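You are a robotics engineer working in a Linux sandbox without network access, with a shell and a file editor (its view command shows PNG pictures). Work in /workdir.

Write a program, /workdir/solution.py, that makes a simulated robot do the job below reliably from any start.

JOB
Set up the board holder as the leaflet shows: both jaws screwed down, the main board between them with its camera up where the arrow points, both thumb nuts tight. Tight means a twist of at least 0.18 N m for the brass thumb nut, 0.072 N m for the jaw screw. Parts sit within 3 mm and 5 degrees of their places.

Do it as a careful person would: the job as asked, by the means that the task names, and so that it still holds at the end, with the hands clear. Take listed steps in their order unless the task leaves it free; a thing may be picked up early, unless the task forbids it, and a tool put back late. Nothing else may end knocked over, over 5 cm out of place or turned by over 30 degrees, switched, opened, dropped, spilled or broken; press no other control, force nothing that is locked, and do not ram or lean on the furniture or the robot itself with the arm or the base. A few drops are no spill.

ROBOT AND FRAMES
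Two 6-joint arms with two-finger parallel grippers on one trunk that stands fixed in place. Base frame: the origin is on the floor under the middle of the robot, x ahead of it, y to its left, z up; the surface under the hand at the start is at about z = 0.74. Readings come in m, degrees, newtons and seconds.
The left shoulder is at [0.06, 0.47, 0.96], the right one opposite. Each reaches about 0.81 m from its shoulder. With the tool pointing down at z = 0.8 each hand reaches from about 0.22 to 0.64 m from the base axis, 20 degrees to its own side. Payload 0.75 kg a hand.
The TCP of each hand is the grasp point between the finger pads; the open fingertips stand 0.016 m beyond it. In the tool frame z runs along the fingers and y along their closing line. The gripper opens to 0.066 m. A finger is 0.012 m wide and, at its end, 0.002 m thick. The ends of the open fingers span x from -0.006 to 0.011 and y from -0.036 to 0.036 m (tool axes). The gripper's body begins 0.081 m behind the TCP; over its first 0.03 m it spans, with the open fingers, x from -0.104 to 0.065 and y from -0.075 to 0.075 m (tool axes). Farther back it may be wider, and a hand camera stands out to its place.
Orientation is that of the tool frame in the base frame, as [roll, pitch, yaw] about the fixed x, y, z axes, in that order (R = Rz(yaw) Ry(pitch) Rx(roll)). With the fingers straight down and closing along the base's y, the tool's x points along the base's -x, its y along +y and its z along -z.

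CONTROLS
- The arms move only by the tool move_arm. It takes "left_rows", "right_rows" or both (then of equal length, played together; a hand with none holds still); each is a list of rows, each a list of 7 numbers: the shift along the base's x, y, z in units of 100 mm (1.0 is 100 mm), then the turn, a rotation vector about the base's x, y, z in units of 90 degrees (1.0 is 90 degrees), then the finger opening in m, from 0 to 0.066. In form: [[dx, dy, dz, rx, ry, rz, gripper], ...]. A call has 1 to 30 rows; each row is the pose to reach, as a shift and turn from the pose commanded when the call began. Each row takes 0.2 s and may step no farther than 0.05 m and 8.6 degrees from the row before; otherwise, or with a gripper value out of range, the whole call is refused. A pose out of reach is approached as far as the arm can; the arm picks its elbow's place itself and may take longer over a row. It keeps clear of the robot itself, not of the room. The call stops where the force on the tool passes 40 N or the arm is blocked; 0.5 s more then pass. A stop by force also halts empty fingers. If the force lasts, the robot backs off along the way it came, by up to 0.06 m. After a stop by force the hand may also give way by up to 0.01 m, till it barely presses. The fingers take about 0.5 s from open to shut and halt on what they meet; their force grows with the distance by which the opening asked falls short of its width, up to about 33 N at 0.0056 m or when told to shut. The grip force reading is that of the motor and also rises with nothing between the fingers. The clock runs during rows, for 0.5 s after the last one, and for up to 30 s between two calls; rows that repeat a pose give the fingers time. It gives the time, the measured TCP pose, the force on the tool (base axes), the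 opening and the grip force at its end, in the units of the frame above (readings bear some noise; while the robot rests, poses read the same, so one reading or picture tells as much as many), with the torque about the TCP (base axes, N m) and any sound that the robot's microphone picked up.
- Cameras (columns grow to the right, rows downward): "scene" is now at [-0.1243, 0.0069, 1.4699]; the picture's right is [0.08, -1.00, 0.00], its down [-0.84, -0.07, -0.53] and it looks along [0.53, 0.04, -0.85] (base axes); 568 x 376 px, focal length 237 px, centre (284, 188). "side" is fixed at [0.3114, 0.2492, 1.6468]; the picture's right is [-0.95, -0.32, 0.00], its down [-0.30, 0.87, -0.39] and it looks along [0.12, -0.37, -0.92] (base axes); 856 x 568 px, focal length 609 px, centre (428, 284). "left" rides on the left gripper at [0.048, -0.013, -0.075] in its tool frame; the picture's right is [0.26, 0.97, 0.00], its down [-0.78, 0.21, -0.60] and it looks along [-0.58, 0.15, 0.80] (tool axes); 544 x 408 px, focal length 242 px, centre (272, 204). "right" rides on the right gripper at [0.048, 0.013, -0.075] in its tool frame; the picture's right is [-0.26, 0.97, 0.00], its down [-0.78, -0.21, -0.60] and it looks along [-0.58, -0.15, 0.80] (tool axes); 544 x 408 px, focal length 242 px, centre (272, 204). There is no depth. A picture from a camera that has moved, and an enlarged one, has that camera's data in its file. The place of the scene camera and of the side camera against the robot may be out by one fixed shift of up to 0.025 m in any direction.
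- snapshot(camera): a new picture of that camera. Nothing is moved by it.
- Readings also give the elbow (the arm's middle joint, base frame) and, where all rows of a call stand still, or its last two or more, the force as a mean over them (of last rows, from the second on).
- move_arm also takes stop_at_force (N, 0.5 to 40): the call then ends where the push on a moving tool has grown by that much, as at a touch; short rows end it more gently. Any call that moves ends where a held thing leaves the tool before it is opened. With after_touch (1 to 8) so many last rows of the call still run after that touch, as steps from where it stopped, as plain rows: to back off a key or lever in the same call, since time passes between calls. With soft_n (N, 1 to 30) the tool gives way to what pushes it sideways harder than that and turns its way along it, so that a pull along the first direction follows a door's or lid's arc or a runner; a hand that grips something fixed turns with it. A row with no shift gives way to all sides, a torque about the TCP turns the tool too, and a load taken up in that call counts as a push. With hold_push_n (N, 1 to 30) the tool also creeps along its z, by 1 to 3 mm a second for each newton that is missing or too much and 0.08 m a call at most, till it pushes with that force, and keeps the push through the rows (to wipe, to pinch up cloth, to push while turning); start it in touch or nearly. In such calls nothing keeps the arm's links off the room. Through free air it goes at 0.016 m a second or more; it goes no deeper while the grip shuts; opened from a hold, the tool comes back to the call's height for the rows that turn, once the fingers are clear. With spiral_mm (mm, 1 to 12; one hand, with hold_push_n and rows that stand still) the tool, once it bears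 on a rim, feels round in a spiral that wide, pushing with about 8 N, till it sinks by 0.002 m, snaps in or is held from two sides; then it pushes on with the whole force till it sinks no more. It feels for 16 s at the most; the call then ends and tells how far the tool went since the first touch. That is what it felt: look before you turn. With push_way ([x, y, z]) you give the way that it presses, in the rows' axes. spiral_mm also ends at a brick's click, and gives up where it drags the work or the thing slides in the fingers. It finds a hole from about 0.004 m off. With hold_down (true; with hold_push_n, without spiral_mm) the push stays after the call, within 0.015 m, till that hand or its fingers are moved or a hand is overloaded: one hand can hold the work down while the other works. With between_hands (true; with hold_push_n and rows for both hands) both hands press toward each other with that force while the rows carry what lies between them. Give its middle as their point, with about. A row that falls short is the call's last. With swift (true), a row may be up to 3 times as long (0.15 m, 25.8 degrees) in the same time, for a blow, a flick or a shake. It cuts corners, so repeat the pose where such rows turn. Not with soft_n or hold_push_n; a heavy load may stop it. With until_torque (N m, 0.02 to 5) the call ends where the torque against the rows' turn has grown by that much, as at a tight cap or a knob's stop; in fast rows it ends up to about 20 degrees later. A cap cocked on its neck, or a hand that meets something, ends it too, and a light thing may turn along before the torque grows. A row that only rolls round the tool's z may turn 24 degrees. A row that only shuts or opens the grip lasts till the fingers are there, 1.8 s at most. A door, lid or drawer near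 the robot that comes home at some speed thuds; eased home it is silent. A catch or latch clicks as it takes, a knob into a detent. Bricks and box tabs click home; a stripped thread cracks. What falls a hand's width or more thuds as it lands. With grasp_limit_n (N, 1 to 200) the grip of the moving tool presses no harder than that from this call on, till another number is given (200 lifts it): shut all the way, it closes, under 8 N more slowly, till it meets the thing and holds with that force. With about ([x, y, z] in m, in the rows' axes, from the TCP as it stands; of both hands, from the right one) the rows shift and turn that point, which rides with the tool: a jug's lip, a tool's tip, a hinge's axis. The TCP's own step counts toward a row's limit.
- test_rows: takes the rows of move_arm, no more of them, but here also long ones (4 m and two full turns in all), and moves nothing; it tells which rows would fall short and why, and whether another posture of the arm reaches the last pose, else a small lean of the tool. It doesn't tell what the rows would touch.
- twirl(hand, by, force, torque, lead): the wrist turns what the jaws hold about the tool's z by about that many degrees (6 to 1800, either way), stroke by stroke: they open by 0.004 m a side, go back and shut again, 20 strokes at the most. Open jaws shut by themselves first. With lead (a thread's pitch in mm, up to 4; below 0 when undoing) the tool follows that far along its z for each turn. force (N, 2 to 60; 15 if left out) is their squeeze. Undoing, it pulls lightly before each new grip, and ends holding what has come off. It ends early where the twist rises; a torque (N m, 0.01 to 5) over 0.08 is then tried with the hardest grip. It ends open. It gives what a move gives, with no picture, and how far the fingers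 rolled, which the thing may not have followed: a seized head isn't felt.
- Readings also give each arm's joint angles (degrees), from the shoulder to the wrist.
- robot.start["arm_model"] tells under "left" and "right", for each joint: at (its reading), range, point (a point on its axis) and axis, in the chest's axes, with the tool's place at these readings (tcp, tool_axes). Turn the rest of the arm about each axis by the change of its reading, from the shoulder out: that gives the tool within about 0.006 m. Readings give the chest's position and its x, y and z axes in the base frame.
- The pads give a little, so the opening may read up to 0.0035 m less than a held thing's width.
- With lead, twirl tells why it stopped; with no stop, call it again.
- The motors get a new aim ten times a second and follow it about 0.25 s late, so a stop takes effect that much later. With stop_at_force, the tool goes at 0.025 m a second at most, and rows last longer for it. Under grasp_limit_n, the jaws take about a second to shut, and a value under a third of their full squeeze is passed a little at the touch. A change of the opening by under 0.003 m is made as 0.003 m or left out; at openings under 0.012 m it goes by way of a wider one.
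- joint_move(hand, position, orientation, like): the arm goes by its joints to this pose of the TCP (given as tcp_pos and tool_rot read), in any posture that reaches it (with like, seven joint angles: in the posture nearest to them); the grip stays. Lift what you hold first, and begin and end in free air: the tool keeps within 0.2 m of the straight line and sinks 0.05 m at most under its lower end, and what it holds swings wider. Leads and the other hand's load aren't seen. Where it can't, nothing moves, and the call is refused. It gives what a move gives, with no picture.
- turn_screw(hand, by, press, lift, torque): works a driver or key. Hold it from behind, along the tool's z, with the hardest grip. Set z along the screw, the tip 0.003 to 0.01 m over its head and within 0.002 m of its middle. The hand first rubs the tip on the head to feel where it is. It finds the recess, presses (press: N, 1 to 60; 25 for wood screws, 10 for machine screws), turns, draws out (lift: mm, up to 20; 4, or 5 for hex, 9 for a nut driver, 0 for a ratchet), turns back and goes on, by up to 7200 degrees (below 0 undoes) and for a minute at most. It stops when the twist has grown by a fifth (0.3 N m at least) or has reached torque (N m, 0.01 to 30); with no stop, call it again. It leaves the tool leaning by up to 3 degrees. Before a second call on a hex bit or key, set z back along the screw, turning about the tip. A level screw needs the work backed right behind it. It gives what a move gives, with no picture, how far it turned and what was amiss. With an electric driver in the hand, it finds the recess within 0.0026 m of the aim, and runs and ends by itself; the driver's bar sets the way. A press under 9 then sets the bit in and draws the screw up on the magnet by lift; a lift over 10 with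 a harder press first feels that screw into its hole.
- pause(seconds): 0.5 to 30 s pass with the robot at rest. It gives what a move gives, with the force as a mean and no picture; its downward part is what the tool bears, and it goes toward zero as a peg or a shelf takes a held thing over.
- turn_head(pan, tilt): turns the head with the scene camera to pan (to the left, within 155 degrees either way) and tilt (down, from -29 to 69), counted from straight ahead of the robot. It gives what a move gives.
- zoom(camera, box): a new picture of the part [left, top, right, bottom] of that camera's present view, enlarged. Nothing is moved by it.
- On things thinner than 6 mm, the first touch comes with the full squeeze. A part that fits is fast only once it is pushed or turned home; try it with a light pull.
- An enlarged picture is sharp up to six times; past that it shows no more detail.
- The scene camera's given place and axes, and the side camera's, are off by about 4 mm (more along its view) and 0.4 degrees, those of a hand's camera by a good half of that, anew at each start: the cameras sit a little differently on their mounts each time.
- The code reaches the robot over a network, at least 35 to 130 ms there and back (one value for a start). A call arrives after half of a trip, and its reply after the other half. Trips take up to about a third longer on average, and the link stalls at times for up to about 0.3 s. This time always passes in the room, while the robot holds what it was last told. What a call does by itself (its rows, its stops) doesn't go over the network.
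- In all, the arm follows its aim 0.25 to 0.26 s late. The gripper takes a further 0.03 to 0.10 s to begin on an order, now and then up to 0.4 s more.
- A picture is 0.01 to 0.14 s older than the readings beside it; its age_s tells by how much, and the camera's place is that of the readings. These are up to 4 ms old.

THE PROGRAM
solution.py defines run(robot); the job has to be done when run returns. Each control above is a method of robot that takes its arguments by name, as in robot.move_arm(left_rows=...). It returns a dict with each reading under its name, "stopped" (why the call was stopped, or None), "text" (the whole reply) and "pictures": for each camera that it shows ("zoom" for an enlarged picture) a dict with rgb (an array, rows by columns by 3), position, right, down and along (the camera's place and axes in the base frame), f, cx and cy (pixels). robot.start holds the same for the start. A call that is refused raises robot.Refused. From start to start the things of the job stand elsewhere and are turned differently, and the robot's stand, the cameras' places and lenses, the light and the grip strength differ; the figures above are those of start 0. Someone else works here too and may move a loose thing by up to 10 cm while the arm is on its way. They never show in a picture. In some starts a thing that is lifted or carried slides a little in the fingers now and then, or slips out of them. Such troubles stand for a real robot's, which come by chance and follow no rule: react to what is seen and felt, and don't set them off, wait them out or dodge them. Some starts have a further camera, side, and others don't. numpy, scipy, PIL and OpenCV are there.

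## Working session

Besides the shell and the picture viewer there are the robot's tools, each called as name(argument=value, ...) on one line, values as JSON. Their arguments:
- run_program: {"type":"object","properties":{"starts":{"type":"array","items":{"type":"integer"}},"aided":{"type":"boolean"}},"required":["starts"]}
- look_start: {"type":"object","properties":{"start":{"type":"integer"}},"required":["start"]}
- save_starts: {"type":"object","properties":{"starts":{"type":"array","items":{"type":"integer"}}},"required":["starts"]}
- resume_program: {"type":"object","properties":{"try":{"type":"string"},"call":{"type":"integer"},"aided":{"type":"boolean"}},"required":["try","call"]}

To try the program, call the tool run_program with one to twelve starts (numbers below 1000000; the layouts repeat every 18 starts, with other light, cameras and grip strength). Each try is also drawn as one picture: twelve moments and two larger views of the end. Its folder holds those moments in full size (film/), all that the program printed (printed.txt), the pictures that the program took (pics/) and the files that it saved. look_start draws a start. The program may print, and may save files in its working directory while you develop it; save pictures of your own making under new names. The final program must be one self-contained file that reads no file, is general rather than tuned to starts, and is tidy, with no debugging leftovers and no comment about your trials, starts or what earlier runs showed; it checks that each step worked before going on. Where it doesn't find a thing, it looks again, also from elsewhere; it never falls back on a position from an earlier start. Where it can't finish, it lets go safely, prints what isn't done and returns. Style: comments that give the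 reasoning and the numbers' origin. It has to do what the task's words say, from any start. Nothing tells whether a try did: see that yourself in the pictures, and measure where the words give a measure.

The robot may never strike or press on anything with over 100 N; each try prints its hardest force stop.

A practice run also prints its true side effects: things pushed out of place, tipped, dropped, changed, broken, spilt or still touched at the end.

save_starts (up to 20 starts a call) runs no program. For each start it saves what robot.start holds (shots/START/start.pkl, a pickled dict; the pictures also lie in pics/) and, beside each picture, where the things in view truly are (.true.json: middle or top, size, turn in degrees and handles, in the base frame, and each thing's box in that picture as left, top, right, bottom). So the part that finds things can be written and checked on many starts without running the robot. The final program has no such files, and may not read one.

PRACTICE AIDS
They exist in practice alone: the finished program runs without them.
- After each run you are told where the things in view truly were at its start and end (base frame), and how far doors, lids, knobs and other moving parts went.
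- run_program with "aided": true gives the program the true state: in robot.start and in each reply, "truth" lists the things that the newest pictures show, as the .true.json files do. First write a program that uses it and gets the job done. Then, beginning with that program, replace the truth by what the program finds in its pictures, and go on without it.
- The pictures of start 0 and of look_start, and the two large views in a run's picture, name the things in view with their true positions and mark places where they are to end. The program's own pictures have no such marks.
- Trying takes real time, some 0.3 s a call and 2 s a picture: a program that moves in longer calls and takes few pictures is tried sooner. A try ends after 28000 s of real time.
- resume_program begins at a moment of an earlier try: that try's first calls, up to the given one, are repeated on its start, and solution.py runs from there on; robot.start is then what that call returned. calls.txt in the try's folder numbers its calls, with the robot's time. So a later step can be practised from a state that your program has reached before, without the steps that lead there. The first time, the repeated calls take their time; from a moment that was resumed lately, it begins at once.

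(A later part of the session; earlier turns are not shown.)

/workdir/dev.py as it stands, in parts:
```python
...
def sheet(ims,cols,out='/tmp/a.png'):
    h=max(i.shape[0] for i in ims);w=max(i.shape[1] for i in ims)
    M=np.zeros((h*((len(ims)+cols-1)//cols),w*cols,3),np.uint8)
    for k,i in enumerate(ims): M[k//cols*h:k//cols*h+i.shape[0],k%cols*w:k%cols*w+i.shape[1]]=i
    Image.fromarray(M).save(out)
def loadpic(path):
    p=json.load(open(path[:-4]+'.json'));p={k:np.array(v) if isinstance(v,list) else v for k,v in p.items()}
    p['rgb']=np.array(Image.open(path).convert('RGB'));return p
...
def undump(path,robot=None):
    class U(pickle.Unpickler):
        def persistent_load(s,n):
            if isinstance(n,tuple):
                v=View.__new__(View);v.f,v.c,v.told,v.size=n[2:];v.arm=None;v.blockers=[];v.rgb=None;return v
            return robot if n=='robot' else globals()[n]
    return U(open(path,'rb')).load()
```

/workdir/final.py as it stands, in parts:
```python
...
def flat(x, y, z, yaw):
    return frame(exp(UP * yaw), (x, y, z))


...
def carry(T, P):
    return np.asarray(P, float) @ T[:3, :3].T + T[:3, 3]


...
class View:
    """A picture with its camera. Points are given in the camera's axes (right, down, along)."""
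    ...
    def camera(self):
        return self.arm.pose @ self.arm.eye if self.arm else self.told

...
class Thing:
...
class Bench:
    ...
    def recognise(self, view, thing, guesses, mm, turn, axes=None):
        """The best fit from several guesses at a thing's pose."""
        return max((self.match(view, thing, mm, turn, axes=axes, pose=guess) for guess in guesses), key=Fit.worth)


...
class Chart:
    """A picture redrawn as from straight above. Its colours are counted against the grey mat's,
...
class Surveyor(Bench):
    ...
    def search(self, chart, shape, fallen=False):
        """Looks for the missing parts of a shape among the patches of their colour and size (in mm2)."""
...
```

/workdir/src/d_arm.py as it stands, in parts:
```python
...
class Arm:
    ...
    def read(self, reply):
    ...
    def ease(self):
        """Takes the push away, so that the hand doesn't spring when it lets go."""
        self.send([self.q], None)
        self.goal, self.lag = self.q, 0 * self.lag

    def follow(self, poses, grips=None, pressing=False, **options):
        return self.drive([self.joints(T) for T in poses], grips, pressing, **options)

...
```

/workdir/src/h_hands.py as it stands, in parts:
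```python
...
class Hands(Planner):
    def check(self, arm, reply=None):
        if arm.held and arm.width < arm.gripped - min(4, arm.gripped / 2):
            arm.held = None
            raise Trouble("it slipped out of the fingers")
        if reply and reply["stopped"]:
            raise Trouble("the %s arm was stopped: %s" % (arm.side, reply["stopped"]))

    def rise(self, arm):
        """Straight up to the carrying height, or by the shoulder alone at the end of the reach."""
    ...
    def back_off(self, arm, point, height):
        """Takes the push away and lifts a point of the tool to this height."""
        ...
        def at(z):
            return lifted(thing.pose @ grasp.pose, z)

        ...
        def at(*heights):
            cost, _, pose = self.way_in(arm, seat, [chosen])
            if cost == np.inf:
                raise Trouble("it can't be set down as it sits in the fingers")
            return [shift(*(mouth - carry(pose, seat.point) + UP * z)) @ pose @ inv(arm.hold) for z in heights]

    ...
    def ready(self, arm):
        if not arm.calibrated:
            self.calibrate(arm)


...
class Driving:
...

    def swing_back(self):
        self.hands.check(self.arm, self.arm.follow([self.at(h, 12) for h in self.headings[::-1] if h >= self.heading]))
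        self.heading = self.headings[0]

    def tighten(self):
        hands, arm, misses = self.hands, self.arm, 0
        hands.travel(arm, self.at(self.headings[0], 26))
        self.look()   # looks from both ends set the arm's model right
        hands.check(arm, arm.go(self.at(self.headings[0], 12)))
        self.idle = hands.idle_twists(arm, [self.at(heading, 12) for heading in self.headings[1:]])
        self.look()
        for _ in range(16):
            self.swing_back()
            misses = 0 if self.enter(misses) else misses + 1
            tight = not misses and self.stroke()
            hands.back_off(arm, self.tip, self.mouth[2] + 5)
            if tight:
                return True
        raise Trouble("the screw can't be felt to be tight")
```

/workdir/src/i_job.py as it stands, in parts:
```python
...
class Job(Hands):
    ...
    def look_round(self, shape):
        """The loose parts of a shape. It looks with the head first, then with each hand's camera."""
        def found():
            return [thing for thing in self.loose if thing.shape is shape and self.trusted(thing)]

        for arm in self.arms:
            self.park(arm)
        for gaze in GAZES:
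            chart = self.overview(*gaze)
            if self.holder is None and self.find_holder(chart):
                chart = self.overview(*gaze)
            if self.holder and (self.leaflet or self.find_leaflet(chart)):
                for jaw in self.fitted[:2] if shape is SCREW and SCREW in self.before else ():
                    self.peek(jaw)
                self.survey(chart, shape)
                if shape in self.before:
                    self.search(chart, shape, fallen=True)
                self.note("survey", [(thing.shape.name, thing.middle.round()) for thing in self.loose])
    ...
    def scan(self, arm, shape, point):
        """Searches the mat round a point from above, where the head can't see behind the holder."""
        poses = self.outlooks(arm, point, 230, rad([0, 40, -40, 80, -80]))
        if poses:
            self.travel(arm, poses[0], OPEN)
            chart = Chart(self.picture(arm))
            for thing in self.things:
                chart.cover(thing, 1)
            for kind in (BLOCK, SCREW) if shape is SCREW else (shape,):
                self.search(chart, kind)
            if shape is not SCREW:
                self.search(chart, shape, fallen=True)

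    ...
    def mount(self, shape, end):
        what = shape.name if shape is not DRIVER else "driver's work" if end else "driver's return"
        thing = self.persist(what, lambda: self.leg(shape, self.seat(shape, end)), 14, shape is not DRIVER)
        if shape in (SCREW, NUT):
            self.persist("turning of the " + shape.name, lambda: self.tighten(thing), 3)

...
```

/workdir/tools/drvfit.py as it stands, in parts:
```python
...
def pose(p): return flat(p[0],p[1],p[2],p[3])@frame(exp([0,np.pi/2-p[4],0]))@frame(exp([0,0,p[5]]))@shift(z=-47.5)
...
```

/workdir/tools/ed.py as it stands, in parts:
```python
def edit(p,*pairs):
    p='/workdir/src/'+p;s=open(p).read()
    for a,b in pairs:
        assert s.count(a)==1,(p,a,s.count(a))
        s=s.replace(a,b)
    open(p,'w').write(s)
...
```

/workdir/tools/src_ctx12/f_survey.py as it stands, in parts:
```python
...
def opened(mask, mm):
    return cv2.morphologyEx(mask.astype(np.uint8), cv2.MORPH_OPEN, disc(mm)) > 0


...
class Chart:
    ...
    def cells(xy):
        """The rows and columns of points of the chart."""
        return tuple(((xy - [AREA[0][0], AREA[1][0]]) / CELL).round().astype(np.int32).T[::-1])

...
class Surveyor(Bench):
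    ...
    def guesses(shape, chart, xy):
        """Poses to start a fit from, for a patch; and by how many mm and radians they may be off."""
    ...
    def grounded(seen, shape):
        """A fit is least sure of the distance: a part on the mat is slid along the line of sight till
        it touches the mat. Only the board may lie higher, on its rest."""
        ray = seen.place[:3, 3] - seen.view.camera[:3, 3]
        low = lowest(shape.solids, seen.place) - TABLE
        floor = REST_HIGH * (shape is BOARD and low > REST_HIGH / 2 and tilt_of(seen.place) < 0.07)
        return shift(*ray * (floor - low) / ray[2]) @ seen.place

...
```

```bash
cd /workdir && sed -n 40,301p src/f_survey.py
```

```text
class Chart:
    """A picture redrawn as from straight above. Its colours are counted against the grey mat's,
    fitted as a smooth surface, so that neither the light nor the camera's colour cast matters."""

    def __init__(self, view):
        self.view, self.level, self.covers = view, TABLE + 6, []
        x, y = np.meshgrid(*(np.arange(*ends, CELL) for ends in AREA))
        P = carry(inv(view.camera), np.stack([x, y, 0 * x + self.level], -1))
        self.open = view.shows(P.reshape(-1, 3)).reshape(x.shape)
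        shade = np.log(view.colour(view.pixel(P)) + 8)
        u, v = (x - 500) / 400, y / 400
        terms = np.stack([u ** 0, u, v, u * u, u * v, v * v], -1)
        mat = np.median(shade[self.open & (np.abs(x - 460) < 130) & (np.abs(y + 30) < 330)], 0) + 0 * shade
        for near in (0.16, 0.12, 0.1, 0.1):
            bare = self.largest(self.open & (norm(shade - mat, axis=-1) < near * np.sqrt(3))
                                & (np.ptp(shade - mat, axis=-1) < 0.1))
            mat = terms @ np.linalg.lstsq(terms[bare][::7], shade[bare][::7], rcond=None)[0]
        self.mat = np.zeros(x.shape, np.uint8)
        cv2.fillConvexPoly(self.mat, cv2.convexHull(np.argwhere(bare)[:, ::-1].astype(np.int32)), 1)
        ratio, inside = np.exp(shade - mat), cv2.erode(self.mat, disc(4)) > 0
        r, g, b = np.moveaxis(ratio / ratio.sum(-1, keepdims=True), -1, 0)
        self.light = light = ratio.mean(-1).astype(np.float32)
        self.gold = (r - b > 0.2) & (g - b > 0.1) & (cv2.dilate(self.mat, disc(60)) > 0)
        self.blue, self.green, self.red, self.white, self.dark = (mask & inside for mask in (
            b - r > 0.2, (2 * g - r - b > 0.13) & (g > b), (r - g > 0.2) & (g - b < 0.1),
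            (light > 1.08) & (np.abs(r - b) < 0.1), light < 0.62))
        self.glint = np.abs(light - cv2.medianBlur(cv2.medianBlur(light, 5), 5)) * inside

    @staticmethod
    def largest(mask):
        _, labels, stats, _ = cv2.connectedComponentsWithStats(opened(mask, 4).astype(np.uint8))
        if len(stats) < 2:
            raise Trouble("the mat isn't in view")
        return labels == 1 + stats[1:, cv2.CC_STAT_AREA].argmax()

    @staticmethod
    def cells(xy):
        """The rows and columns of points of the chart."""
        return tuple(((xy - [AREA[0][0], AREA[1][0]]) / CELL).round().astype(np.int32).T[::-1])

    def patches(self, mask, least, most, close=0.0, upon=()):
        """The x, y of the pixels of each patch with an area in this range, the largest first. What
        known things cover is left out, but for those that a part may lie upon."""
        for thing, covered in self.covers:
            mask = mask if thing in upon else mask & ~covered
        mask = cv2.morphologyEx((mask & self.open).astype(np.uint8), cv2.MORPH_CLOSE, disc(close))
        _, labels, stats, _ = cv2.connectedComponentsWithStats(mask)
        areas = stats[:, cv2.CC_STAT_AREA] * CELL ** 2
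        return [np.argwhere(labels == k)[:, ::-1] * CELL + [AREA[0][0], AREA[1][0]]
                for k in np.argsort(-areas) if k and least < areas[k] < most]

    def raised(self, xy, z):
        """Where points of the chart truly are if they lie at the height z."""
        eye = self.view.camera[:3, 3]
        return eye[:2] + (xy - eye[:2]) * (eye[2] - z) / (eye[2] - self.level)

    def cover(self, thing, margin):
        """Takes what a known thing hides out of the search."""
        mask = np.zeros(self.open.shape, np.uint8)
        for solid in thing.shape.solids:
            xy = cast(self.view.camera[:3, 3], carry(thing.pose, solid.points), self.level)
            cv2.fillConvexPoly(mask, cv2.convexHull(np.column_stack(self.cells(xy)[::-1])), 1)
        self.covers.append((thing, cv2.dilate(mask, disc(margin)) > 0))


def extent(xy):
    """The middle of a patch and the bearing of its long sides."""
    box = cv2.boxPoints(cv2.minAreaRect(xy.astype(np.float32)))
    along = max(box[1] - box[0], box[2] - box[1], key=norm)
    return box.mean(0), np.arctan2(along[1], along[0])


class Surveyor(Bench):
    def __init__(self, robot):
        super().__init__(robot)
        self.leaflet = self.chart = None
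        self.before = {}   # for each shape, the head's chart from before such a part was first lifted
        self.origins = {}   # and where that part lay
        self.doubts = []   # where finds have come to nothing in the present step

    def trusted(self, thing):
        return sum(norm(thing.middle - point) < 15 for point in self.doubts) < 2

    def overview(self, pan, tilt):
        self.call("turn_head", pan=pan, tilt=tilt)
        self.head = self.shoot("scene", None)
        return Chart(self.picture(None, np.array([450, -40, TABLE]), 700))

    def find_holder(self, chart):
        """The holder is the dark plate with an orange arrow on it. Its fit also tells how far the
        head's camera is off in height; its place then defines the frame that all else goes by."""
        around = cv2.blur(chart.dark.astype(np.float32), (30, 30)) > 0.5
        for xy in chart.patches(chart.gold & around, 120, 700):
            x, y = chart.raised(xy.mean(0), TABLE + PLATE)
            holder, view = Thing(HOLDER, None), self.picture(None, np.array([x, y, TABLE]), 220)
            guesses = [flat(x, y, TABLE, yaw) for yaw in rad(np.arange(0, 360, 10))]
            seen = self.recognise(view, holder, guesses, (10, 10, 15), (0.007, 0.007, 0.1))
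            if seen.good:
                self.head_shift = shift(z=TABLE - seen.place[2, 3]) @ self.head_shift
                self.holder = Thing(HOLDER, flat(*seen.place[:2, 3], TABLE, yaw_of(seen.place)))
                return True
        return False

    def find_leaflet(self, chart):
        """The leaflet is the big white patch behind the holder; its near edge stands on the bench."""
        for xy in chart.patches(opened(chart.white, 2), 1e4, 1e6, 6):
            hull = cv2.approxPolyDP(cv2.convexHull(xy.astype(np.float32)), 6, True)[:, 0]
            a, b = max(zip(hull, np.roll(hull, -1, 0)), key=lambda e: e[0][1] - e[1][1] - abs(e[0][0] - e[1][0]))
            a, b = chart.raised(np.array([a, b]), TABLE)
            if norm(a - b) > 150 and abs((a + b)[1] / 2 - self.holder.pose[1, 3]) < 250:
                s, half = Shape(), norm(a - b) / 2 + 5
                back, top = LEAFLET_HIGH * np.sin(LEAFLET_LEAN), LEAFLET_HIGH * np.cos(LEAFLET_LEAN)
                s.solids.append(Solid([[x, y, z] for x, z in ((-3, 0), (back, top), (back + 40, 0)) for y in (-half, half)]))
                self.leaflet = Thing(s, flat(*(a + b) / 2, TABLE, np.arctan2(b[0] - a[0], a[1] - b[1])))
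                return True
        return False

    def silhouette(self, view, thing, span):
        """Seeks a lying screw within span mm. Its edges hardly show against the grey, but it is
        rough with thread and highlights where the mat and its shadows are smooth."""
        middle, eye = carry(thing.pose, UP * (SHANK + HEAD) / 2), view.camera[:3, 3]
        cell = max(0.3, 0.8 * norm(middle - eye) / view.f)
        n, steps = round(20 / cell), np.arange(-span - 20, span + 20, cell)
        x, y = np.meshgrid(middle[0] + steps, middle[1] + steps)
        P = carry(inv(view.camera), np.stack([x, y, 0 * x + middle[2]], -1))
        shown = view.shows(P.reshape(-1, 3), self.hiders(view, thing)).reshape(x.shape)
        shown = cv2.erode(shown.astype(np.uint8), np.ones((5, 5))) > 0
        light = np.log(view.colour(view.pixel(P)).sum(-1) + 60)
        levels = np.clip((light - 4.5) * 110, 0, 255).astype(np.uint8)
        # Of the two measures, the median's is blind to straight edges and the mean's to broad patches.
        detail = np.minimum(*(cv2.GaussianBlur(np.abs(rest), (0, 0), 0.8) for rest in (
            light - cv2.GaussianBlur(light, (0, 0), 1.0), (levels - 1.0 * cv2.medianBlur(levels, 7)) / 110)))
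        grain = 2 * np.median(detail)
        detail = cv2.morphologyEx(detail, cv2.MORPH_CLOSE, np.ones((5, 5)))
        rough = np.float32((np.clip((detail - grain - 0.003) / (grain + 0.004), 0, 1) - 0.5) * shown)
        fits = []
        for yaw in rad(np.arange(0, 360, 5)):
            inside = np.zeros((2 * n + 1,) * 2, np.uint8)
            for solid in SCREW.solids:
                xy = cast(eye, carry(lying(*middle[:2], yaw, middle[2]), solid.points), middle[2]) - middle[:2]
                cv2.fillConvexPoly(inside, cv2.convexHull(np.int32(xy / cell + n + 0.5)), 1)
            inside = cv2.dilate(inside, np.ones((3, 3)))
            around = cv2.dilate(inside, disc(3 * CELL / cell))
            _, score, _, (column, row) = cv2.minMaxLoc(
                cv2.matchTemplate(rough, np.float32((4.0 * inside - 2.0 * around) / around.sum()), cv2.TM_CCORR))
            fits.append(Fit(lying(x[0, column + n], y[row + n, 0], yaw, middle[2]), share=score))
        seen = max(fits, key=lambda seen: seen.share)
        seen.view, seen.place, seen.good = view, seen.pose, seen.share > 0.6
        return seen

    @staticmethod
    def guesses(shape, chart, xy):
        """Poses to start a fit from, for a patch; and by how many mm and radians they may be off."""
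        middle, bearing = extent(xy)
        x, y = chart.raised(middle, TABLE + {SCREW: 4, DRIVER: 17}.get(shape, shape.solids[0].middle[2]))
        round_about, level = rad(np.arange(0, 360, 15)), ((5, 5, 2), (0.01, 0.01, 0.15))
        if shape is JAW:
            return [flat(x, y, TABLE, yaw) for yaw in round_about], *level
        if shape is DRIVER:   # the patch takes in its collar and some shadow
            return [laid(x, y, yaw) @ shift(z=z) for yaw in rad(np.arange(0, 360, 9)) for z in (5, 11)], *level
        if shape is BOARD:   # flat on the mat, on its rest, or propped up against that
            return [flat(*chart.raised(middle, TABLE + z), TABLE + z, bearing + yaw) @ frame(exp([rad(roll), 0, 0]))
                    for yaw in (0, np.pi) for z, roll in ((0, 0), (REST_HIGH, 0), (7, 17), (7, -17))], (6, 6, 4), (0.15,) * 3
        if shape is SCREW:
            return [lying(x, y, bearing)], *level
        return [flat(x + dx, y, TABLE, bearing + yaw) for dx in (-5, 0, 5)
                for yaw in ((-0.15, 0, 0.15) if shape is BLOCK else (0,))], *level

    def tumbles(self, shape, chart, xy):
        """The same for a part that has fallen on or against the holder."""
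        middle, centre = extent(xy)[0], shape.solids[0].middle
        half = {SCREW: 3.7, DRIVER: 17}.get(shape, centre[2])
        for z in np.arange(TABLE + DECK + 12, TABLE + half, -1):   # along the ray till it would rest on something
            point = np.r_[chart.raised(middle, z), z]
            if any(solid.distance(carry(inv(thing.pose), point)) < half
                   for thing in [self.holder, *self.fitted] for solid in thing.shape.solids[:1]):
                break
        if shape is SCREW:   # lying there, or else standing in a hole close by
            holes = [self.holder.pose @ shift(x, 0, PLATE - 0.8) for x in (-HOLE_X, HOLE_X)]
            return [lying(*point[:2], 0, z + 0.5)] + [hole for hole in holes if norm((hole[:3, 3] - point)[:2]) < 15], 1, 0.02
        yaws = (0,) if shape is NUT else rad(np.arange(0, 360, 15))
        tilts = np.vstack([ring(0, 0, 0, rad(tilt), n) for tilt, n in ((0, 1), (15, 5), (32, 8))])
        rest = laid(0, 0, 0)[:3, :3] if shape is DRIVER else np.eye(3)
        return [frame(exp(tilt) @ exp(UP * yaw) @ rest, point) @ shift(*-centre) for yaw in yaws for tilt in tilts], 6, (0.2,) * 3

    def identify(self, chart, shape, patches, wanted, fallen):
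        """Looks closely at each patch; the best fits join the loose things."""
        found = []
        for xy in patches if wanted > 0 else ():
            guesses, mm, turn = (self.tumbles if fallen else self.guesses)(shape, chart, xy)
            thing = Thing(shape, guesses[0], self.holder if fallen else None)
            view = self.picture(chart.view.arm, thing.middle, 150)
            seen = self.recognise(view, thing, guesses[-1:] if shape is SCREW else guesses, mm, turn)
            if shape is SCREW and not (seen.good and tilt_of(seen.place) < 0.2):
                seen = self.silhouette(view, thing, 8)
            thing.pose = seen.place if fallen else self.grounded(seen, shape)
            filled = self.holes(view, thing) if shape is BLOCK else []
            if seen.share > 0.6 and filled is not None:
                found.append((seen.share, thing, filled))
        for _, thing, filled in sorted(found, key=lambda entry: -entry[0]):
            if wanted and all(norm(thing.middle - other.middle) > 8 for other in self.loose if other.shape is shape):
                self.loose += [thing] + [Thing(SCREW, thing.pose @ shift(x, 0, BLOCK_SEAT), thing) for x in filled]
                chart.cover(thing, 3)
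                wanted -= self.trusted(thing)

    @staticmethod
    def grounded(seen, shape):
        """A fit is least sure of the distance: a part on the mat is slid along the line of sight till
        it touches the mat. Only the board may lie higher, on its rest."""
        ray = seen.place[:3, 3] - seen.view.camera[:3, 3]
        low = lowest(shape.solids, seen.place) - TABLE
        floor = REST_HIGH * (shape is BOARD and low > REST_HIGH / 2 and tilt_of(seen.place) < 0.07)
        return shift(*ray * (floor - low) / ray[2]) @ seen.place

    @staticmethod
    def holes(view, block):
        """Which of the block's holes have a screw; None if it has no holes, as the board's rest."""
        def light(x, z):
            P = np.vstack([ring(x, 0, z, r) for r in (0.7, 2, 3.3)])
            return view.colour(view.pixel(carry(inv(view.camera) @ block.pose, P))[None]).sum(-1)
        white, places = np.median(light(0, BLOCK_HIGH)), (-BLOCK_X, BLOCK_X)
        if all(light(x, BLOCK_HIGH).min() < 0.7 * white for x in places):
            return [x for x in places if (light(x, BLOCK_SEAT + SHANK + HEAD) < 0.8 * white).mean() > 0.2]

    def search(self, chart, shape, fallen=False):
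        """Looks for the missing parts of a shape among the patches of their colour and size (in mm2)."""
        upon = [thing for thing in [self.holder, *self.fitted] if thing.shape is not shape] * fallen
        if shape is SCREW:   # a lying one: anything small that stands out from the mat, or is new on the holder
            if fallen and norm(gap(chart.view.camera, self.before[SCREW].view.camera)[3:]) > rad(2):
                return
            odd = np.abs(chart.light - self.before[SCREW].light) if fallen else chart.glint
            patches = [xy for xy in chart.patches(odd > 0.09, 16, 500, 4, upon) if np.ptp(xy, axis=0).max() < 36]
            patches.sort(key=lambda xy: -odd[chart.cells(xy)].sum())
        elif shape is DRIVER:   # what isn't red or black about it is thinner than its handle
            patches = [xy for xy in chart.patches(opened(chart.red | chart.dark, 6), 900, 6000, 4, upon[1:])
                       if chart.red[chart.cells(xy)].any()]
        else:   # the board's green is cut up by its shields, so wider gaps are closed
            patches = chart.patches(*{JAW: (chart.blue, 1200, 6000, 6), NUT: (chart.gold, 250, 1500, 2),
                                      BOARD: (chart.green, 1000, 7000, 18), BLOCK: (chart.white, 900, 4500, 6)}[shape], upon)
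        missing = COUNT[shape] - sum(thing.shape is shape and self.trusted(thing) for thing in self.fitted + self.loose)
        self.identify(chart, shape, patches[:4], missing, fallen)

    def survey(self, chart, wanted):
        """Finds the loose parts anew, and what else lies about."""
        self.loose = [thing for thing in self.loose if self.mounted(thing) and self.trusted(thing)]
        self.clutter, self.chart = [self.leaflet], chart
        for thing in self.things:
            chart.cover(thing, 3)
        for shape in (JAW, NUT, BOARD, BLOCK) + (DRIVER,) * (wanted is DRIVER):
            self.search(chart, shape)
        # Unless it is wanted, the driver is only in the way: a handle 34 thick with a bright shaft.
        thick = opened(chart.red | chart.dark, 6)
        for xy in chart.patches(chart.red | chart.dark | (chart.glint > 0.12), 900, 6000, 4):
            cells, xy = chart.cells(xy), chart.raised(xy, TABLE + 17)
            if chart.red[cells].any() and thick[cells].any():
                self.clutter += [prism(xy[thick[cells]], 34), prism(xy, 19)]
        self.clutter += [prism(xy, 11) for xy in chart.patches(chart.white, 150, 3000, 4)]
        for thing in self.clutter:
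            chart.cover(thing, 3)
        self.search(chart, SCREW)
```

```bash
cd /workdir && grep -n "driver -1" runs/108_start27/log.txt; ls runs/108_start27/pics | tail -5; ls runs/108_start27/pics | wc -l; tools/sum.sh runs/108_start27 | cut -c1-400; grep -A12 "mount driver -1" runs/108_start27/log.txt | cut -c1-200; sed -n 1,39p src/f_survey.py
```

```text
471:c674 == mount driver -1 t=922/871
990_right.png
993_right.json
993_right.png
996_right.json
996_right.png
1118
## runs/108_start27
c16 jaw -1 t=12/24: p-0 p-0 pick l (h-8l0) put cd-27.7 
c95 jaw 1 t=92/96: p-0 p-0 pick r (h85l0) put cd-27.7 
c170 screw 1 t=168/162: p0 pick r (h60l20) put cccd-7.8 sweep r[10 190 10] run14 care0  
c479 screw -1 t=581/537: p0 pick l (h-150l0) put cd-7.8 sweep l[10 10 -170] run15 care0  
c674 driver -1 t=922/871: scan scan scan scan scan scan scan scan scan scan scan scan scan scan scan scan scan scan scan scan scan scan scan scan scan scan scan scan scan scan scan scan scan scan scan scan 
c999 driver 1 t=1227/1187: scan scan scan scan scan scan scan scan scan scan scan scan scan scan scan scan scan scan scan scan scan scan scan scan scan scan scan scan scan scan scan scan scan scan scan scan 
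c1323 driver 0 t=1533/1513: Traceback (most recent call last):
File "<string>", line 45, in run
File "/workdir/src/i_job.py", line 221, in run
Job(robot).work()
~~~~~~~~~~~~~~~^^
File "/workdir/src/i_job.py", line 217, in work
self.finish()
~~~~~~~~~~~^^
File "/workdir/src/i_job.py", line 207, in finish
self.mount(*self.todo[0])
~~~~~~~~~~^^^^^^^^^^^^^^^
File "<string>", line 38, in g
File "/workdir/src/i_job.py", line 198, in mount
thing = self.persist(what, lambda: self.leg(shape, self.seat(shape, end)), 14, shape is not DRIVER)
File "/workdir/src/i_job.py", line 180, in persist
self.upset, result = False, step()
~~~~^^
File "/workdir/src/i_job.py", line 198, in <lambda>
thing = self.persist(what, lambda: self.leg(shape, self.seat(shape, end)), 14, shape is not DRIVER)
~~~~~~~~~^^^^^^^^^^^^
File "/workdir/src/i_job.py", line 91, in seat
return Seat(DRIVER, self.origins[DRIVER])
~~~~~~~~~~~~^^^^^^^^
KeyError: <<run_path>.Shape object at 0x7f6251bd5bf0>
end t=1534/1514
c674 == mount driver -1 t=922/871
c684 survey nut(234,-255,747) nut(230,-180,747) ard(262,35,741) ock(316,133,748)
c692 survey nut(234,-253,747) nut(231,-178,747) ard(263,37,741) ock(317,135,748)
c700 survey nut(235,-258,747) nut(231,-182,747) ard(263,32,741) ock(317,131,748)
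c709 survey nut(234,-254,747) nut(230,-179,747) ard(262,35,741) ock(316,133,748)
c709 == scan left driver [380.5 117.5 740.0] t=939/901
c712 == scan left driver [380.5 -82.5 740.0] t=949/905
c715 == scan left driver [380.5 -212.5 740.0] t=954/909
c718 == scan right driver [380.5 -282.5 740.0] t=957/911
c722 == scan right driver [380.5 -82.5 740.0] t=965/916
c725 == scan right driver [380.5 47.5 740.0] t=969/919
c738 survey nut(234,-255,747) nut(231,-180,747) ard(263,35,741) ock(316,133,748)
c746 survey nut(234,-253,747) nut(230,-178,747) ard(263,37,741) ock(317,135,748)
# ----------------------------------------------------------------------------------------------
# The survey: coloured patches in a view from above, each checked by fitting its shape
# ----------------------------------------------------------------------------------------------

AREA = (150.0, 950.0), (-560.0, 480.0)   # the bench in front of the robot, in x and y
CELL = 2.0                               # mm a pixel of the chart
LEAFLET_LEAN, LEAFLET_HIGH = rad(25), 310.0
COUNT = {JAW: 2, SCREW: 2, BOARD: 1, NUT: 2, BLOCK: 1, DRIVER: 1}
LYING = np.arctan((HEAD_R - SHANK_R) / SHANK)   # a lying screw rests on its head's rim and its tip


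def disc(mm):
    return cv2.getStructuringElement(cv2.MORPH_ELLIPSE, (2 * round(mm / CELL) + 1,) * 2)


def opened(mask, mm):
    return cv2.morphologyEx(mask.astype(np.uint8), cv2.MORPH_OPEN, disc(mm)) > 0


def prism(xy, high):
    s = Shape()
    hull = np.float32([xy - 1, xy + 1, xy + (1, -1)]).reshape(-1, 2)
    s.solids.append(Solid([[*p, z] for p in cv2.boxPoints(cv2.minAreaRect(hull)) for z in (TABLE, TABLE + high)]))
    return Thing(s, np.eye(4))


def cast(eye, points, z):
    """Where points appear on the level z to an eye."""
    return eye[:2] + (points[:, :2] - eye[:2]) * (eye[2] - z) / np.maximum(eye[2] - points[:, 2:], 30)


def lying(x, y, toward, z=TABLE + 3.7):
    """The pose of a screw that lies with its middle at x, y and its head toward this bearing."""
    return flat(x, y, z, toward) @ frame(exp([0, np.pi / 2 - LYING, 0])) @ shift(z=-(SHANK + HEAD) / 2)


def laid(x, y, toward):
    """The same for the driver and the middle of its handle. It rests with its tip 6.7 degrees down."""
    return flat(x, y, TABLE + 16.3, toward) @ frame(exp([0, rad(83.3), 0])) @ shift(*-DRIVER.solids[0].middle)
```

```bash
cd /workdir && grep -B14 -A6 "c1131 STOP" runs/108_start43/log.txt | cut -c1-170; sed -n 1124,1136p runs/108_start43/calls.txt | cut -c1-250; grep -B6 -A6 "c761 STOP" runs/108_start66/log.txt | cut -c1-170;  sed -n 755,765p runs/108_start66/calls.txt | cut -c1-250
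```

```text
c1114   turn -40 0.00 [10.2 -10.4 1.4] [-0.7 1.2 -3.6] [-0.0 -0.9 2.6 -0.4 -3.1 0.3] 151.0 51.0
c1115   turn -45 -0.03 [8.1 -8.3 2.3] [-0.6 1.2 -3.4] [0.1 -0.9 2.7 0.1 -3.2 -0.5] 150.0 51.0
c1116   turn -50 0.11 [-7.7 6.2 10.3] [1.1 -0.9 -3.9] [0.0 -0.6 2.4 1.9 -3.6 -2.2] 144.0 51.0
c1117   turn -55 0.18 [-8.2 5.0 10.8] [1.0 -1.1 -3.7] [-0.0 -0.7 2.7 3.4 -3.7 -3.4] 139.0 51.0
c1118   turn -60 0.20 [-7.8 6.2 10.9] [1.2 -1.6 -3.6] [-0.1 -0.6 2.5 4.0 -3.3 -3.7] 135.0 51.0
c1119   turn -65 0.25 [-8.8 5.9 10.4] [1.1 -1.7 -3.5] [-0.2 -0.7 2.7 4.4 -3.2 -3.6] 130.0 51.0
c1120   turn -70 0.30 [-7.9 4.5 9.0] [1.0 -1.8 -3.6] [-0.1 -1.1 3.5 4.6 -4.0 -4.0] 125.0 51.0
c1121   turn -75 0.35 [-8.4 5.1 9.4] [0.5 -1.8 -3.7] [-0.3 -0.9 3.1 4.2 -3.1 -3.1] 121.0 51.0
c1122 reg l True [-0.03 0.11 0.21 0.05 -0.13 -0.07] (h-73 l42)
c1123 held 0.72 105 [-0.5 1.2 0.4 0.6 0.7 9.2] #63
c1123 tip [0.2 -0.4 -3.1] [45.5 0.7 52.9]
c1130 == mount driver 1 t=1452/1492
c1130 plan 22.37 left 34.50 False
c1130 == put left [465.1 30.0 747.5] t=1452/1494
c1131 STOP stopped in row 2 (left hand): the force on the tool passed its limit at 40 N (the readings are from after the stop); the commanded pose is now the measured one
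c1131 !! put the left arm was stopped: stopped in row 2 (left hand): the force on the tool passed its limit at 40 N (the readings are from after the stop); the commanded 
c1132 == put left [272.4 235.0 747.5] t=1456/1505
c1137   step False [-3.8 3.9] 7.04
c1138   step False [-2.3 2.1] 3.52
c1139   step False [-0.74 -0.08] 1.82
c1140   step False [-0.22 -0.58] 1.10
1124 1447.8 s move_arm
1125 1448.8 s move_arm
1126 1449.6 s move_arm
1127 1450.3 s move_arm
1128 1451.1 s move_arm
1129 1451.9 s move_arm
1130 1452.6 s move_arm
1131 1455.4 s move_arm
1132 1456.2 s move_arm
1133 1462.0 s move_arm
1134 1465.7 s move_arm
1135 1466.8 s move_arm
1136 1467.8 s move_arm
c755   step False [0.5 -1.2] 1.69
c756   step False [-0.08 -0.44] 1.89
c757   step False [-0.06 -0.47] 1.79
c758   step False [-0.04 -0.49] 1.69
c759   step False [0.07 -0.69] 1.59
c760   step False [0.06 -0.79] 1.59
c761 STOP stopped in row 1 (left hand): the force on the tool passed its limit at 40 N (the readings are from after the stop); the commanded pose is now the measured one
c762 STOP stopped in row 13 (left hand): the held thing left the tool; the commanded pose is now the measured one
c762 stroke False 86.31 [0.2 -1.4 1.6] 0.00 -0.01 False
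c766 reg l True [0.10 0.09 0.16 0.00 0.08 -0.01] (h9 l28)
c767 gauge 0.81 [-0.03 0.02 0.12 -0.01 0.01 0.00] #46
c768   step True [-5.5 -0.9] 1.48
c769   step True [-2.8 -0.3] 1.77
755 948.5 s move_arm
756 949.3 s move_arm
757 950.1 s move_arm
758 950.9 s move_arm
759 951.7 s move_arm
760 952.5 s move_arm
761 953.3 s move_arm
762 956.9 s move_arm
763 957.7 s move_arm
764 958.7 s move_arm
765 962.2 s move_arm
```

```bash
cd /workdir && python - <<'P'
import json,numpy as np
np.set_printoptions(precision=2,suppress=True,linewidth=220)
for l in open('runs/108_start43/moves.txt'):
    m=json.loads(l)
    if 1120<=m[0]<=1134: print(m[0],m[2],m[3],m[4],'goal',np.array(m[9]),'q',np.array(m[11]),'F',np.array(m[-1]),'T',np.array(m[-2]))
P
ls runs/108_start43/pics | grep -E "^11[23]" | grep png; grep -A25 "c1131 !!" runs/108_start43/log.txt | grep -v step | cut -c1-150
```

```text
1120 True False 1 goal [ 36.59  51.89  62.03  38.27  38.22 -53.91] q [ 36.48  49.49  64.89  43.41  34.   -57.94] F [-7.9  4.5  9. ] T [ 0.07 -0.27  0.42]
1121 True False 1 goal [ 35.66  53.44  58.98  40.25  42.64 -59.45] q [ 35.38  51.23  61.38  45.11  39.33 -62.56] F [-8.4  5.1  9.4] T [ 0.07 -0.16  0.47]
1125 True False 1 goal [ 35.29  50.86  62.24  48.73  37.75 -65.24] q [ 35.44  50.88  63.01  49.    37.04 -66.15] F [ 20.3 -15.6 -12.3] T [-0.03  0.1  -0.03]
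1126 True False 1 goal [ 35.29  50.43  62.24  48.73  37.75 -65.24] q [ 35.47  50.79  63.16  48.96  36.91 -66.33] F [ 12.9 -10.8 -15. ] T [-0.31 -0.27  0.39]
1127 True False 1 goal [ 35.29  49.99  62.24  48.73  37.75 -65.24] q [ 35.44  50.75  63.22  49.    36.97 -66.53] F [ 15.  -11.9 -16.4] T [-0.12 -0.02  0.16]
1128 True False 1 goal [ 35.29  49.56  62.24  48.73  37.75 -65.24] q [ 35.42  50.76  63.18  49.03  37.06 -66.62] F [ 23.4 -17.8 -19.2] T [-0.16  0.15  0.02]
1129 True False 1 goal [ 35.29  49.12  62.24  48.73  37.75 -65.24] q [ 35.39  50.74  63.25  49.25  37.06 -66.99] F [ 25.7 -19.2 -20.2] T [-0.06 -0.11  0.12]
1130 True False 1 goal [ 35.29  48.69  62.24  48.73  37.75 -65.24] q [ 35.41  50.73  63.22  48.99  37.07 -66.87] F [ 21.7 -16.7 -23.5] T [-0.31 -0.05  0.22]
1131 False True 2 goal [ 35.38  50.63  61.75  46.82  39.04 -64.05] q [ 35.38  50.63  61.75  46.82  39.04 -64.05] F [ 3.1 -2.9  1. ] T [ 0.14  0.17 -0.27]
1133 False False 2 goal [ 35.39  48.47  60.87  44.45  41.3  -60.93] q [ 35.39  48.9   60.99  44.57  40.98 -60.8 ] F [ 1.7 -1.3 -6.9] T [-0.12 -0.15  0.23]
1134 False False 9 goal [50.1  43.45 79.46 -0.87 95.45 -6.91] q [50.37 42.18 79.94 -1.57 95.6  -7.67] F [0.3 0.6 1.2] T [-0.28 -0.08  0.05]
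1123_left.png
1124_zoom.png
113_zoom.png
c1131 !! put the left arm was stopped: stopped in row 2 (left hand): the force on the tool passed its limit at 40 N (the readings are from after the s
c1132 == put left [272.4 235.0 747.5] t=1456/1505
c1157 survey nut(551,-384,747) nut(400,-192,747) ard(370,-82,752) ock(467,129,748) ver(307,168,757)
c1157 plan 15.08 left 35 False
c1160 spot 0.85 [0.9 0.8 -2.2 -0.1 -0.1 -0.5] #64
c1160 == pick left driver (h-61 l0) t=1494/1543
c1162 spot 0.91 [0.17 -0.17 -0.15 -0.23 -0.23 -0.12] #65
c1171 grip [0.08 0.30 -0.10 0.11 0.11 -0.35] 33.80 33.20
c1173 held 0.76 87 [0.3 0.0 -1.1 3.9 -9.3 0.9] #66
c1173 == put left [352.4 95.0 747.5] t=1505/1552
```

```bash
cd /workdir && ls runs/108_start27/pics | grep -E "^(67|68)[0-9]_.*png"; rm -f /tmp/a.png; python - <<'P'
exec(open('dev.py').read())
import glob
f=sorted(glob.glob('runs/108_start27/pics/67[5-9]_*.png'))
print(f)
job=undump('runs/108_start27/ck674_mount.pkl')[0]
p=[x for x in f if 'zoom' in x][0]
v=View(loadpic(p));v.told=job.head_shift@v.told
c=Chart(v)
im=np.clip(v.rgb,0,255).astype(np.uint8)
m=np.zeros(c.mat.shape+(3,),np.uint8);m[c.mat>0]=90;m[c.dark]=(0,0,255);m[c.red]=(255,0,0);m[~c.open]//=2
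m=m.transpose(1,0,2)[::-1,::-1]
sheet([im,np.ascontiguousarray(m)],2)
P
```

```text
680_left.png
681_zoom.png
[]Traceback (most recent call last):
  File "<stdin>", line 6, in <module>
IndexError: list index out of range
```

```bash
cd /workdir && cat > tools/pullout.py <<'P'
import json,numpy as np,sys,re
np.set_printoptions(precision=0,suppress=True,linewidth=220)
for R in sys.argv[1:]:
    M={}
    for l in open(R+'/moves.txt'):
        m=json.loads(l);M[m[0]]=m
    L=[l.split() for l in open(R+'/log.txt') if l.startswith('c')]
    for a,b in zip(L,L[1:]):
        if a[1]=='turn' and b[1]!='turn':
            c=int(a[0][1:]);out=[];q0=np.array(M[c][11])
            for k in range(c+1,c+16):
                if k in M:
                    if not M[k][2]: break
                    out.append('%d/%.1f'%(M[k][-1][2],M[k][11][1]-q0[1]))
            print(R[-8:],c,a[3],' '.join(out))
P
python tools/pullout.py runs/107_start37 runs/108_start{43,64,66,31,33}; ls runs/108_start27/pics | grep -E "^(66|67|68|69|70)[0-9]_.*png" | tr '\n' ' '; sed -n 672,690p runs/108_start27/calls.txt
```

```text
_start37 994 0.40 -10/0.0 -7/-1.1
_start37 1119 0.39 -6/-0.3 -7/-0.9
_start43 1121 0.35 -12/-0.3 -15/-0.4 -16/-0.5 -19/-0.5 -20/-0.5 -23/-0.5
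_start43 1294 0.34 -5/-0.3 -7/-0.8
_start64 792 0.36 -6/-0.9
_start64 961 -0.01 -7/-0.6 -8/-0.6
_start64 1014 0.04 -5/-1.0
_start64 1057 0.43 -6/-0.7 -8/-0.8
_start66 982 0.48 -5/-1.2
_start66 1189 0.41 -7/-0.6 -5/-1.3
_start31 899 0.31 -6/-0.9
_start31 1052 0.31 -6/-0.9
_start33 2262 0.09 -5/-0.8
_start33 2300 -0.04 -5/-1.1
_start33 2339 0.38 -7/-1.1
662_left.png 663_zoom.png 680_left.png 681_zoom.png 700_left.png 701_zoom.png 672 922.1 s move_arm
673 922.2 s snapshot
674 922.4 s zoom
675 923.7 s move_arm
676 928.0 s move_arm
677 929.0 s turn_head
678 929.1 s snapshot
679 929.2 s zoom
680 929.6 s zoom
681 929.8 s zoom
682 930.0 s zoom
683 930.5 s zoom
684 931.0 s zoom
685 932.6 s turn_head
686 932.7 s snapshot
687 932.8 s zoom
688 933.1 s zoom
689 933.3 s zoom
690 933.5 s zoom
```

```bash
cd /workdir && ls runs/108_start27/pics | grep png | sort -n | awk -F_ '$1>700' | head -30 | tr '\n' ' '
```

```text
701_zoom.png 725_left.png 726_zoom.png 730_scene.png 731_zoom.png 732_zoom.png 733_zoom.png 734_zoom.png 735_zoom.png 736_zoom.png 738_scene.png 739_zoom.png 740_zoom.png 741_zoom.png 742_zoom.png 743_zoom.png 744_zoom.png 746_scene.png 747_zoom.png 748_zoom.png 749_zoom.png 750_zoom.png 751_zoom.png 752_zoom.png 754_scene.png 755_zoom.png 756_zoom.png 757_zoom.png 758_zoom.png 759_zoom.png 
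```

```bash
cd /workdir && rm -f /tmp/a.png; python - <<'P'
exec(open('dev.py').read())
job=undump('runs/108_start27/ck674_mount.pkl')[0]
ims=[]
for p in ('731','747'):
    v=View(loadpic('runs/108_start27/pics/%s_zoom.png'%p));v.told=job.head_shift@v.told
    c=Chart(v)
    im=np.clip(v.rgb,0,255).astype(np.uint8)
    m=np.zeros(c.mat.shape+(3,),np.uint8);m[c.mat>0]=90;m[c.dark]=(0,0,255);m[c.red]=(255,0,0);m[~c.open]//=2
    m=m.transpose(1,0,2)[::-1,::-1]
    ims+=[im,np.ascontiguousarray(m)]
sheet(ims,2)
P
```

```text
(no output)
```

View /tmp/a.png

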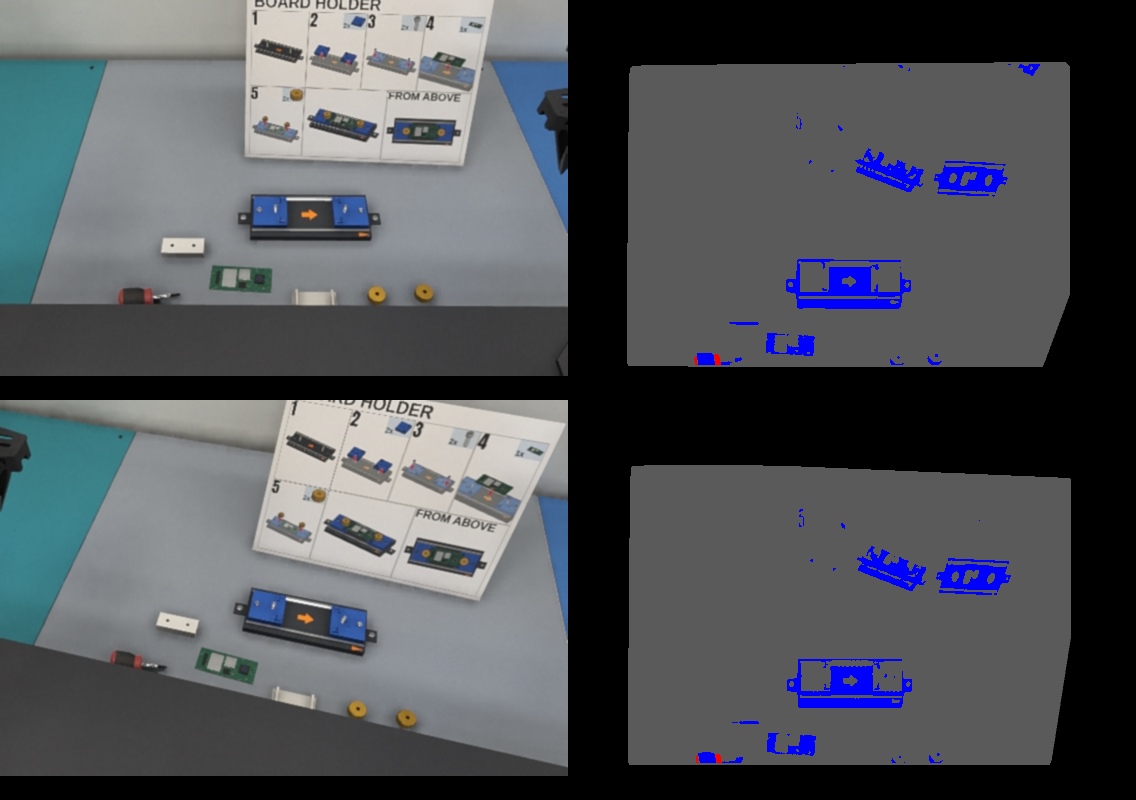

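```bash
cd /workdir && ls runs/108_start27/pics | grep png | sort -n | awk -F_ '$1>760' | head -22 | tr '\n' ' '; rm -f /tmp/a.png; python - <<'P'
exec(open('dev.py').read())
import glob,re
fs=sorted([f for f in glob.glob('runs/108_start27/pics/*.png') if re.search('left|right',f) and 760<int(f.split('/')[-1].split('_')[0])<800],key=lambda f:int(f.split('/')[-1].split('_')[0]))
print(fs)
sheet([cv2.resize(np.array(Image.open(f).convert('RGB')),None,fx=.7,fy=.7) for f in fs[:6]],3)
P
```

```text
761_zoom.png 764_left.png 767_left.png 770_left.png 774_right.png 777_right.png 780_right.png 784_scene.png 785_zoom.png 786_zoom.png 787_zoom.png 788_zoom.png 789_zoom.png 790_zoom.png 792_scene.png 793_zoom.png 794_zoom.png 795_zoom.png 796_zoom.png 797_zoom.png 798_zoom.png 800_scene.png ['runs/108_start27/pics/764_left.png', 'runs/108_start27/pics/767_left.png', 'runs/108_start27/pics/770_left.png', 'runs/108_start27/pics/774_right.png', 'runs/108_start27/pics/777_right.png', 'runs/108_start27/pics/780_right.png']
```

View /tmp/a.png

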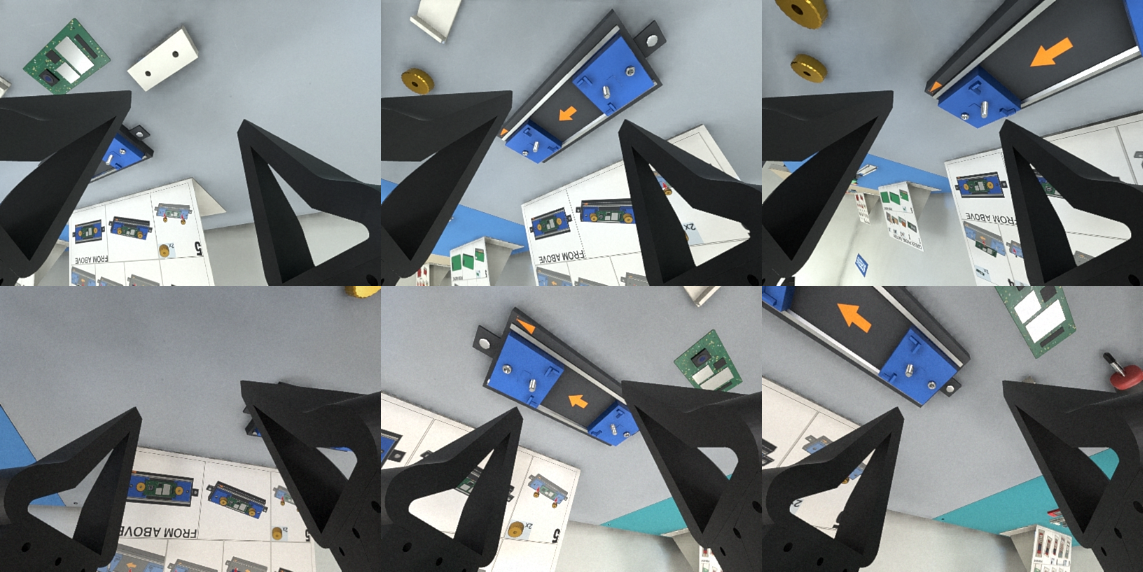

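```bash
cd /workdir && python - <<'P'
exec(open('tools/ed.py').read())
edit('f_survey.py',
("""        elif shape is DRIVER:   # what isn't red or black about it is thinner than its handle
            patches = [xy for xy in chart.patches(opened(chart.red | chart.dark, 6), 900, 6000, 4, upon[1:])""",
"""        elif shape is DRIVER:   # its handle is red and black and thick; the trunk may hide half of it
            patches = [xy for xy in chart.patches(opened(chart.red | chart.dark, 6), 400, 6000, 4, upon[1:])"""),
("""chart.patches(chart.red | chart.dark | (chart.glint > 0.12), 900, 6000, 4)""","""chart.patches(chart.red | chart.dark | (chart.glint > 0.12), 400, 6000, 4)"""))
edit('i_job.py',
("""        for arm in self.arms:
            self.ready(arm)
            for y in (200, 0, -130):
                self.scan(arm, shape, self.holder.pose[:3, 3] + (0, arm.sign * y, 0))
""","""        for arm in self.arms:   # the head can't see behind the holder, nor close to the trunk
            self.ready(arm)
            for point in ([self.holder.pose[:3, 3] + (0, arm.sign * y, 0) for y in (200, 0, -130)]
                          + [np.array([TRUNK[0] + 60, arm.sign * y, TABLE]) for y in (60, 230)]):
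                self.scan(arm, shape, point)
"""),
('''"""Searches the mat round a point from above, where the head can't see behind the holder."""''','''"""Searches the mat round a point with a hand's camera."""'''),
("""        what = shape.name if shape is not DRIVER""","""        if shape is DRIVER and not end and DRIVER not in self.origins:   # it was never taken
            return
        what = shape.name if shape is not DRIVER"""))
edit('h_hands.py',
("""    def swing_back(self):
        self.hands.check(self.arm, self.arm.follow([self.at(h, 12)""","""    def draw_out(self):
        \"\"\"What the joints' friction keeps of the twist can jam the blades, so they turn back a little as they rise.\"\"\"
        arm = self.arm
        arm.ease()
        self.hands.check(arm, arm.follow([arm.held.pose @ flat(0, 0, z, rad(z)) @ inv(arm.hold) for z in (2, 4, 6, 9)]))

    def swing_back(self):
        self.hands.check(self.arm, self.arm.follow([self.at(h, 12)"""),
("""            hands.back_off(arm, self.tip, self.mouth[2] + 5)
""","""            self.draw_out()
"""))
exec(open('dev.py').read())
job=undump('runs/108_start27/ck674_mount.pkl')[0]
ims=[]
for p in ('731','739','747','755'):
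    v=View(loadpic('runs/108_start27/pics/%s_zoom.png'%p));v.told=job.head_shift@v.told
    c=Chart(v)
    for xy in c.patches(opened(c.red|c.dark,6),100,6000,4):
        if c.red[c.cells(xy)].any():
            g,mm,turn=job.guesses(DRIVER,c,xy);t=Thing(DRIVER,g[0])
            s=job.recognise(v,t,g,mm,turn);T=job.grounded(s,DRIVER)
            print(p,len(xy)*4,s.share,s.count,carry(T,DRIVER.solids[0].middle),T[:3,2])
P
```

```text
731 780 0.6296296296296297 102 [218.23 203.22 756.77] [-0.17  0.98  0.12]
739 800 0.6219512195121951 102 [219.   205.4  756.76] [-0.17  0.98  0.11]
747 804 0.5481927710843374 91 [232.81 201.21 756.75] [0.04 0.99 0.11]
755 960 0.691358024691358 112 [218.51 203.82 756.75] [-0.17  0.98  0.11]
```

```bash
cd /workdir && cat tools/drvplan.py; grep -A3 "mount driver -1" runs/108_start33/log.txt | cut -c1-200; grep "driver 1 t" -A40 runs/108_start33/log.txt | grep -E "plan|stance"
```

```text
exec(open('/workdir/dev.py').read())
DRV={0:(328,217,-102),1:(243,171,-58),2:(217,159,-83),3:(359,159,-71),4:(339,63,-82),5:(368,276,-113),6:(305,262,-90),7:(438,225,-121),8:(308,86,-65),9:(227,180,-79),10:(300,132,-91),11:(438,161,-67),12:(318,113,-69),13:(415,107,-68),14:(374,51,-69),15:(437,108,-98),16:(309,194,-61),17:(342,172,-72)}
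CK={0:'070_start18/ck931',1:'064_start37/ck856',2:'067_start38/ck742',3:'068_start39/ck904',4:'070_start40/ck1112',5:'070_start23/ck979',6:'067_start42/ck762',8:'068_start44/ck898',11:'068_start83/ck1276',14:'070_start86/ck1203',16:'062_start34/ck994',17:'064_start53/ck1023'}
for L in map(int,sys.argv[1:]):
    job,*_=undump('runs/%s_mount.pkl'%CK[L]);x,y,yaw=DRV[L];job.origins={};job.doubts=[];t0=time.time()
    c=np.array([x-5,y])-exp(UP*rad(yaw))[:2,0]*28;d=Thing(DRIVER,laid(*c,rad(yaw+180)));job.origins[DRIVER]=d.pose
    job.clutter=[t for t in job.clutter if norm(t.middle[:2]-(x,y))>45];job.loose=[t for t in job.loose if t.shape is not SCREW]+[d]
    log=[];job.note=lambda *w,**k:log.append(w[1]);out=[]
    for end in (-1,1,0):
        seat=job.seat(DRIVER,end)
        for n in range(5):
            try: _,arm,g,al,to=job.plan([d],seat)
            except Trouble as e: out.append(str(e));break
            k=grasps(DRIVER).index(g)
            if to is seat and end:
                c,ax,a,b=job.stance(arm,d,inv(g.pose),seat);arm.held=d;out.append('%s DRIVE[%.0f] t%d %d..%d'%(arm.side[0],log[-1],round(deg(tilt_of(ax))),deg(wrap(a)),deg(wrap(b))));break
            arm.held=None;d.pose=to.pose;out.append('%s g%d[%.0f]>(%d,%d,%d)'%(arm.side[0],k,log[-1],*d.middle[:2],deg(np.arctan2(-d.pose[1,2],-d.pose[0,2]))))
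            if to is seat: break
    print(L,'%ds'%(time.time()-t0),' | '.join(out),flush=True)
c1499 == mount driver -1 t=1692/1704
c1510 survey nut(458,-268,747) nut(391,-288,747) ard(452,-178,741) ock(521,127,748) ver(441,126,757)
c1510 plan 63.00 left 35 False
c1513 spot 0.89 [1.8 0.1 -1.7 0.1 0.1 -0.0] #125
c2132 plan 13.56 left 35 False
c2176 plan 9.47 right 34.50 True
c2195 stance 3.47 4.00 95.00 -25.00
```

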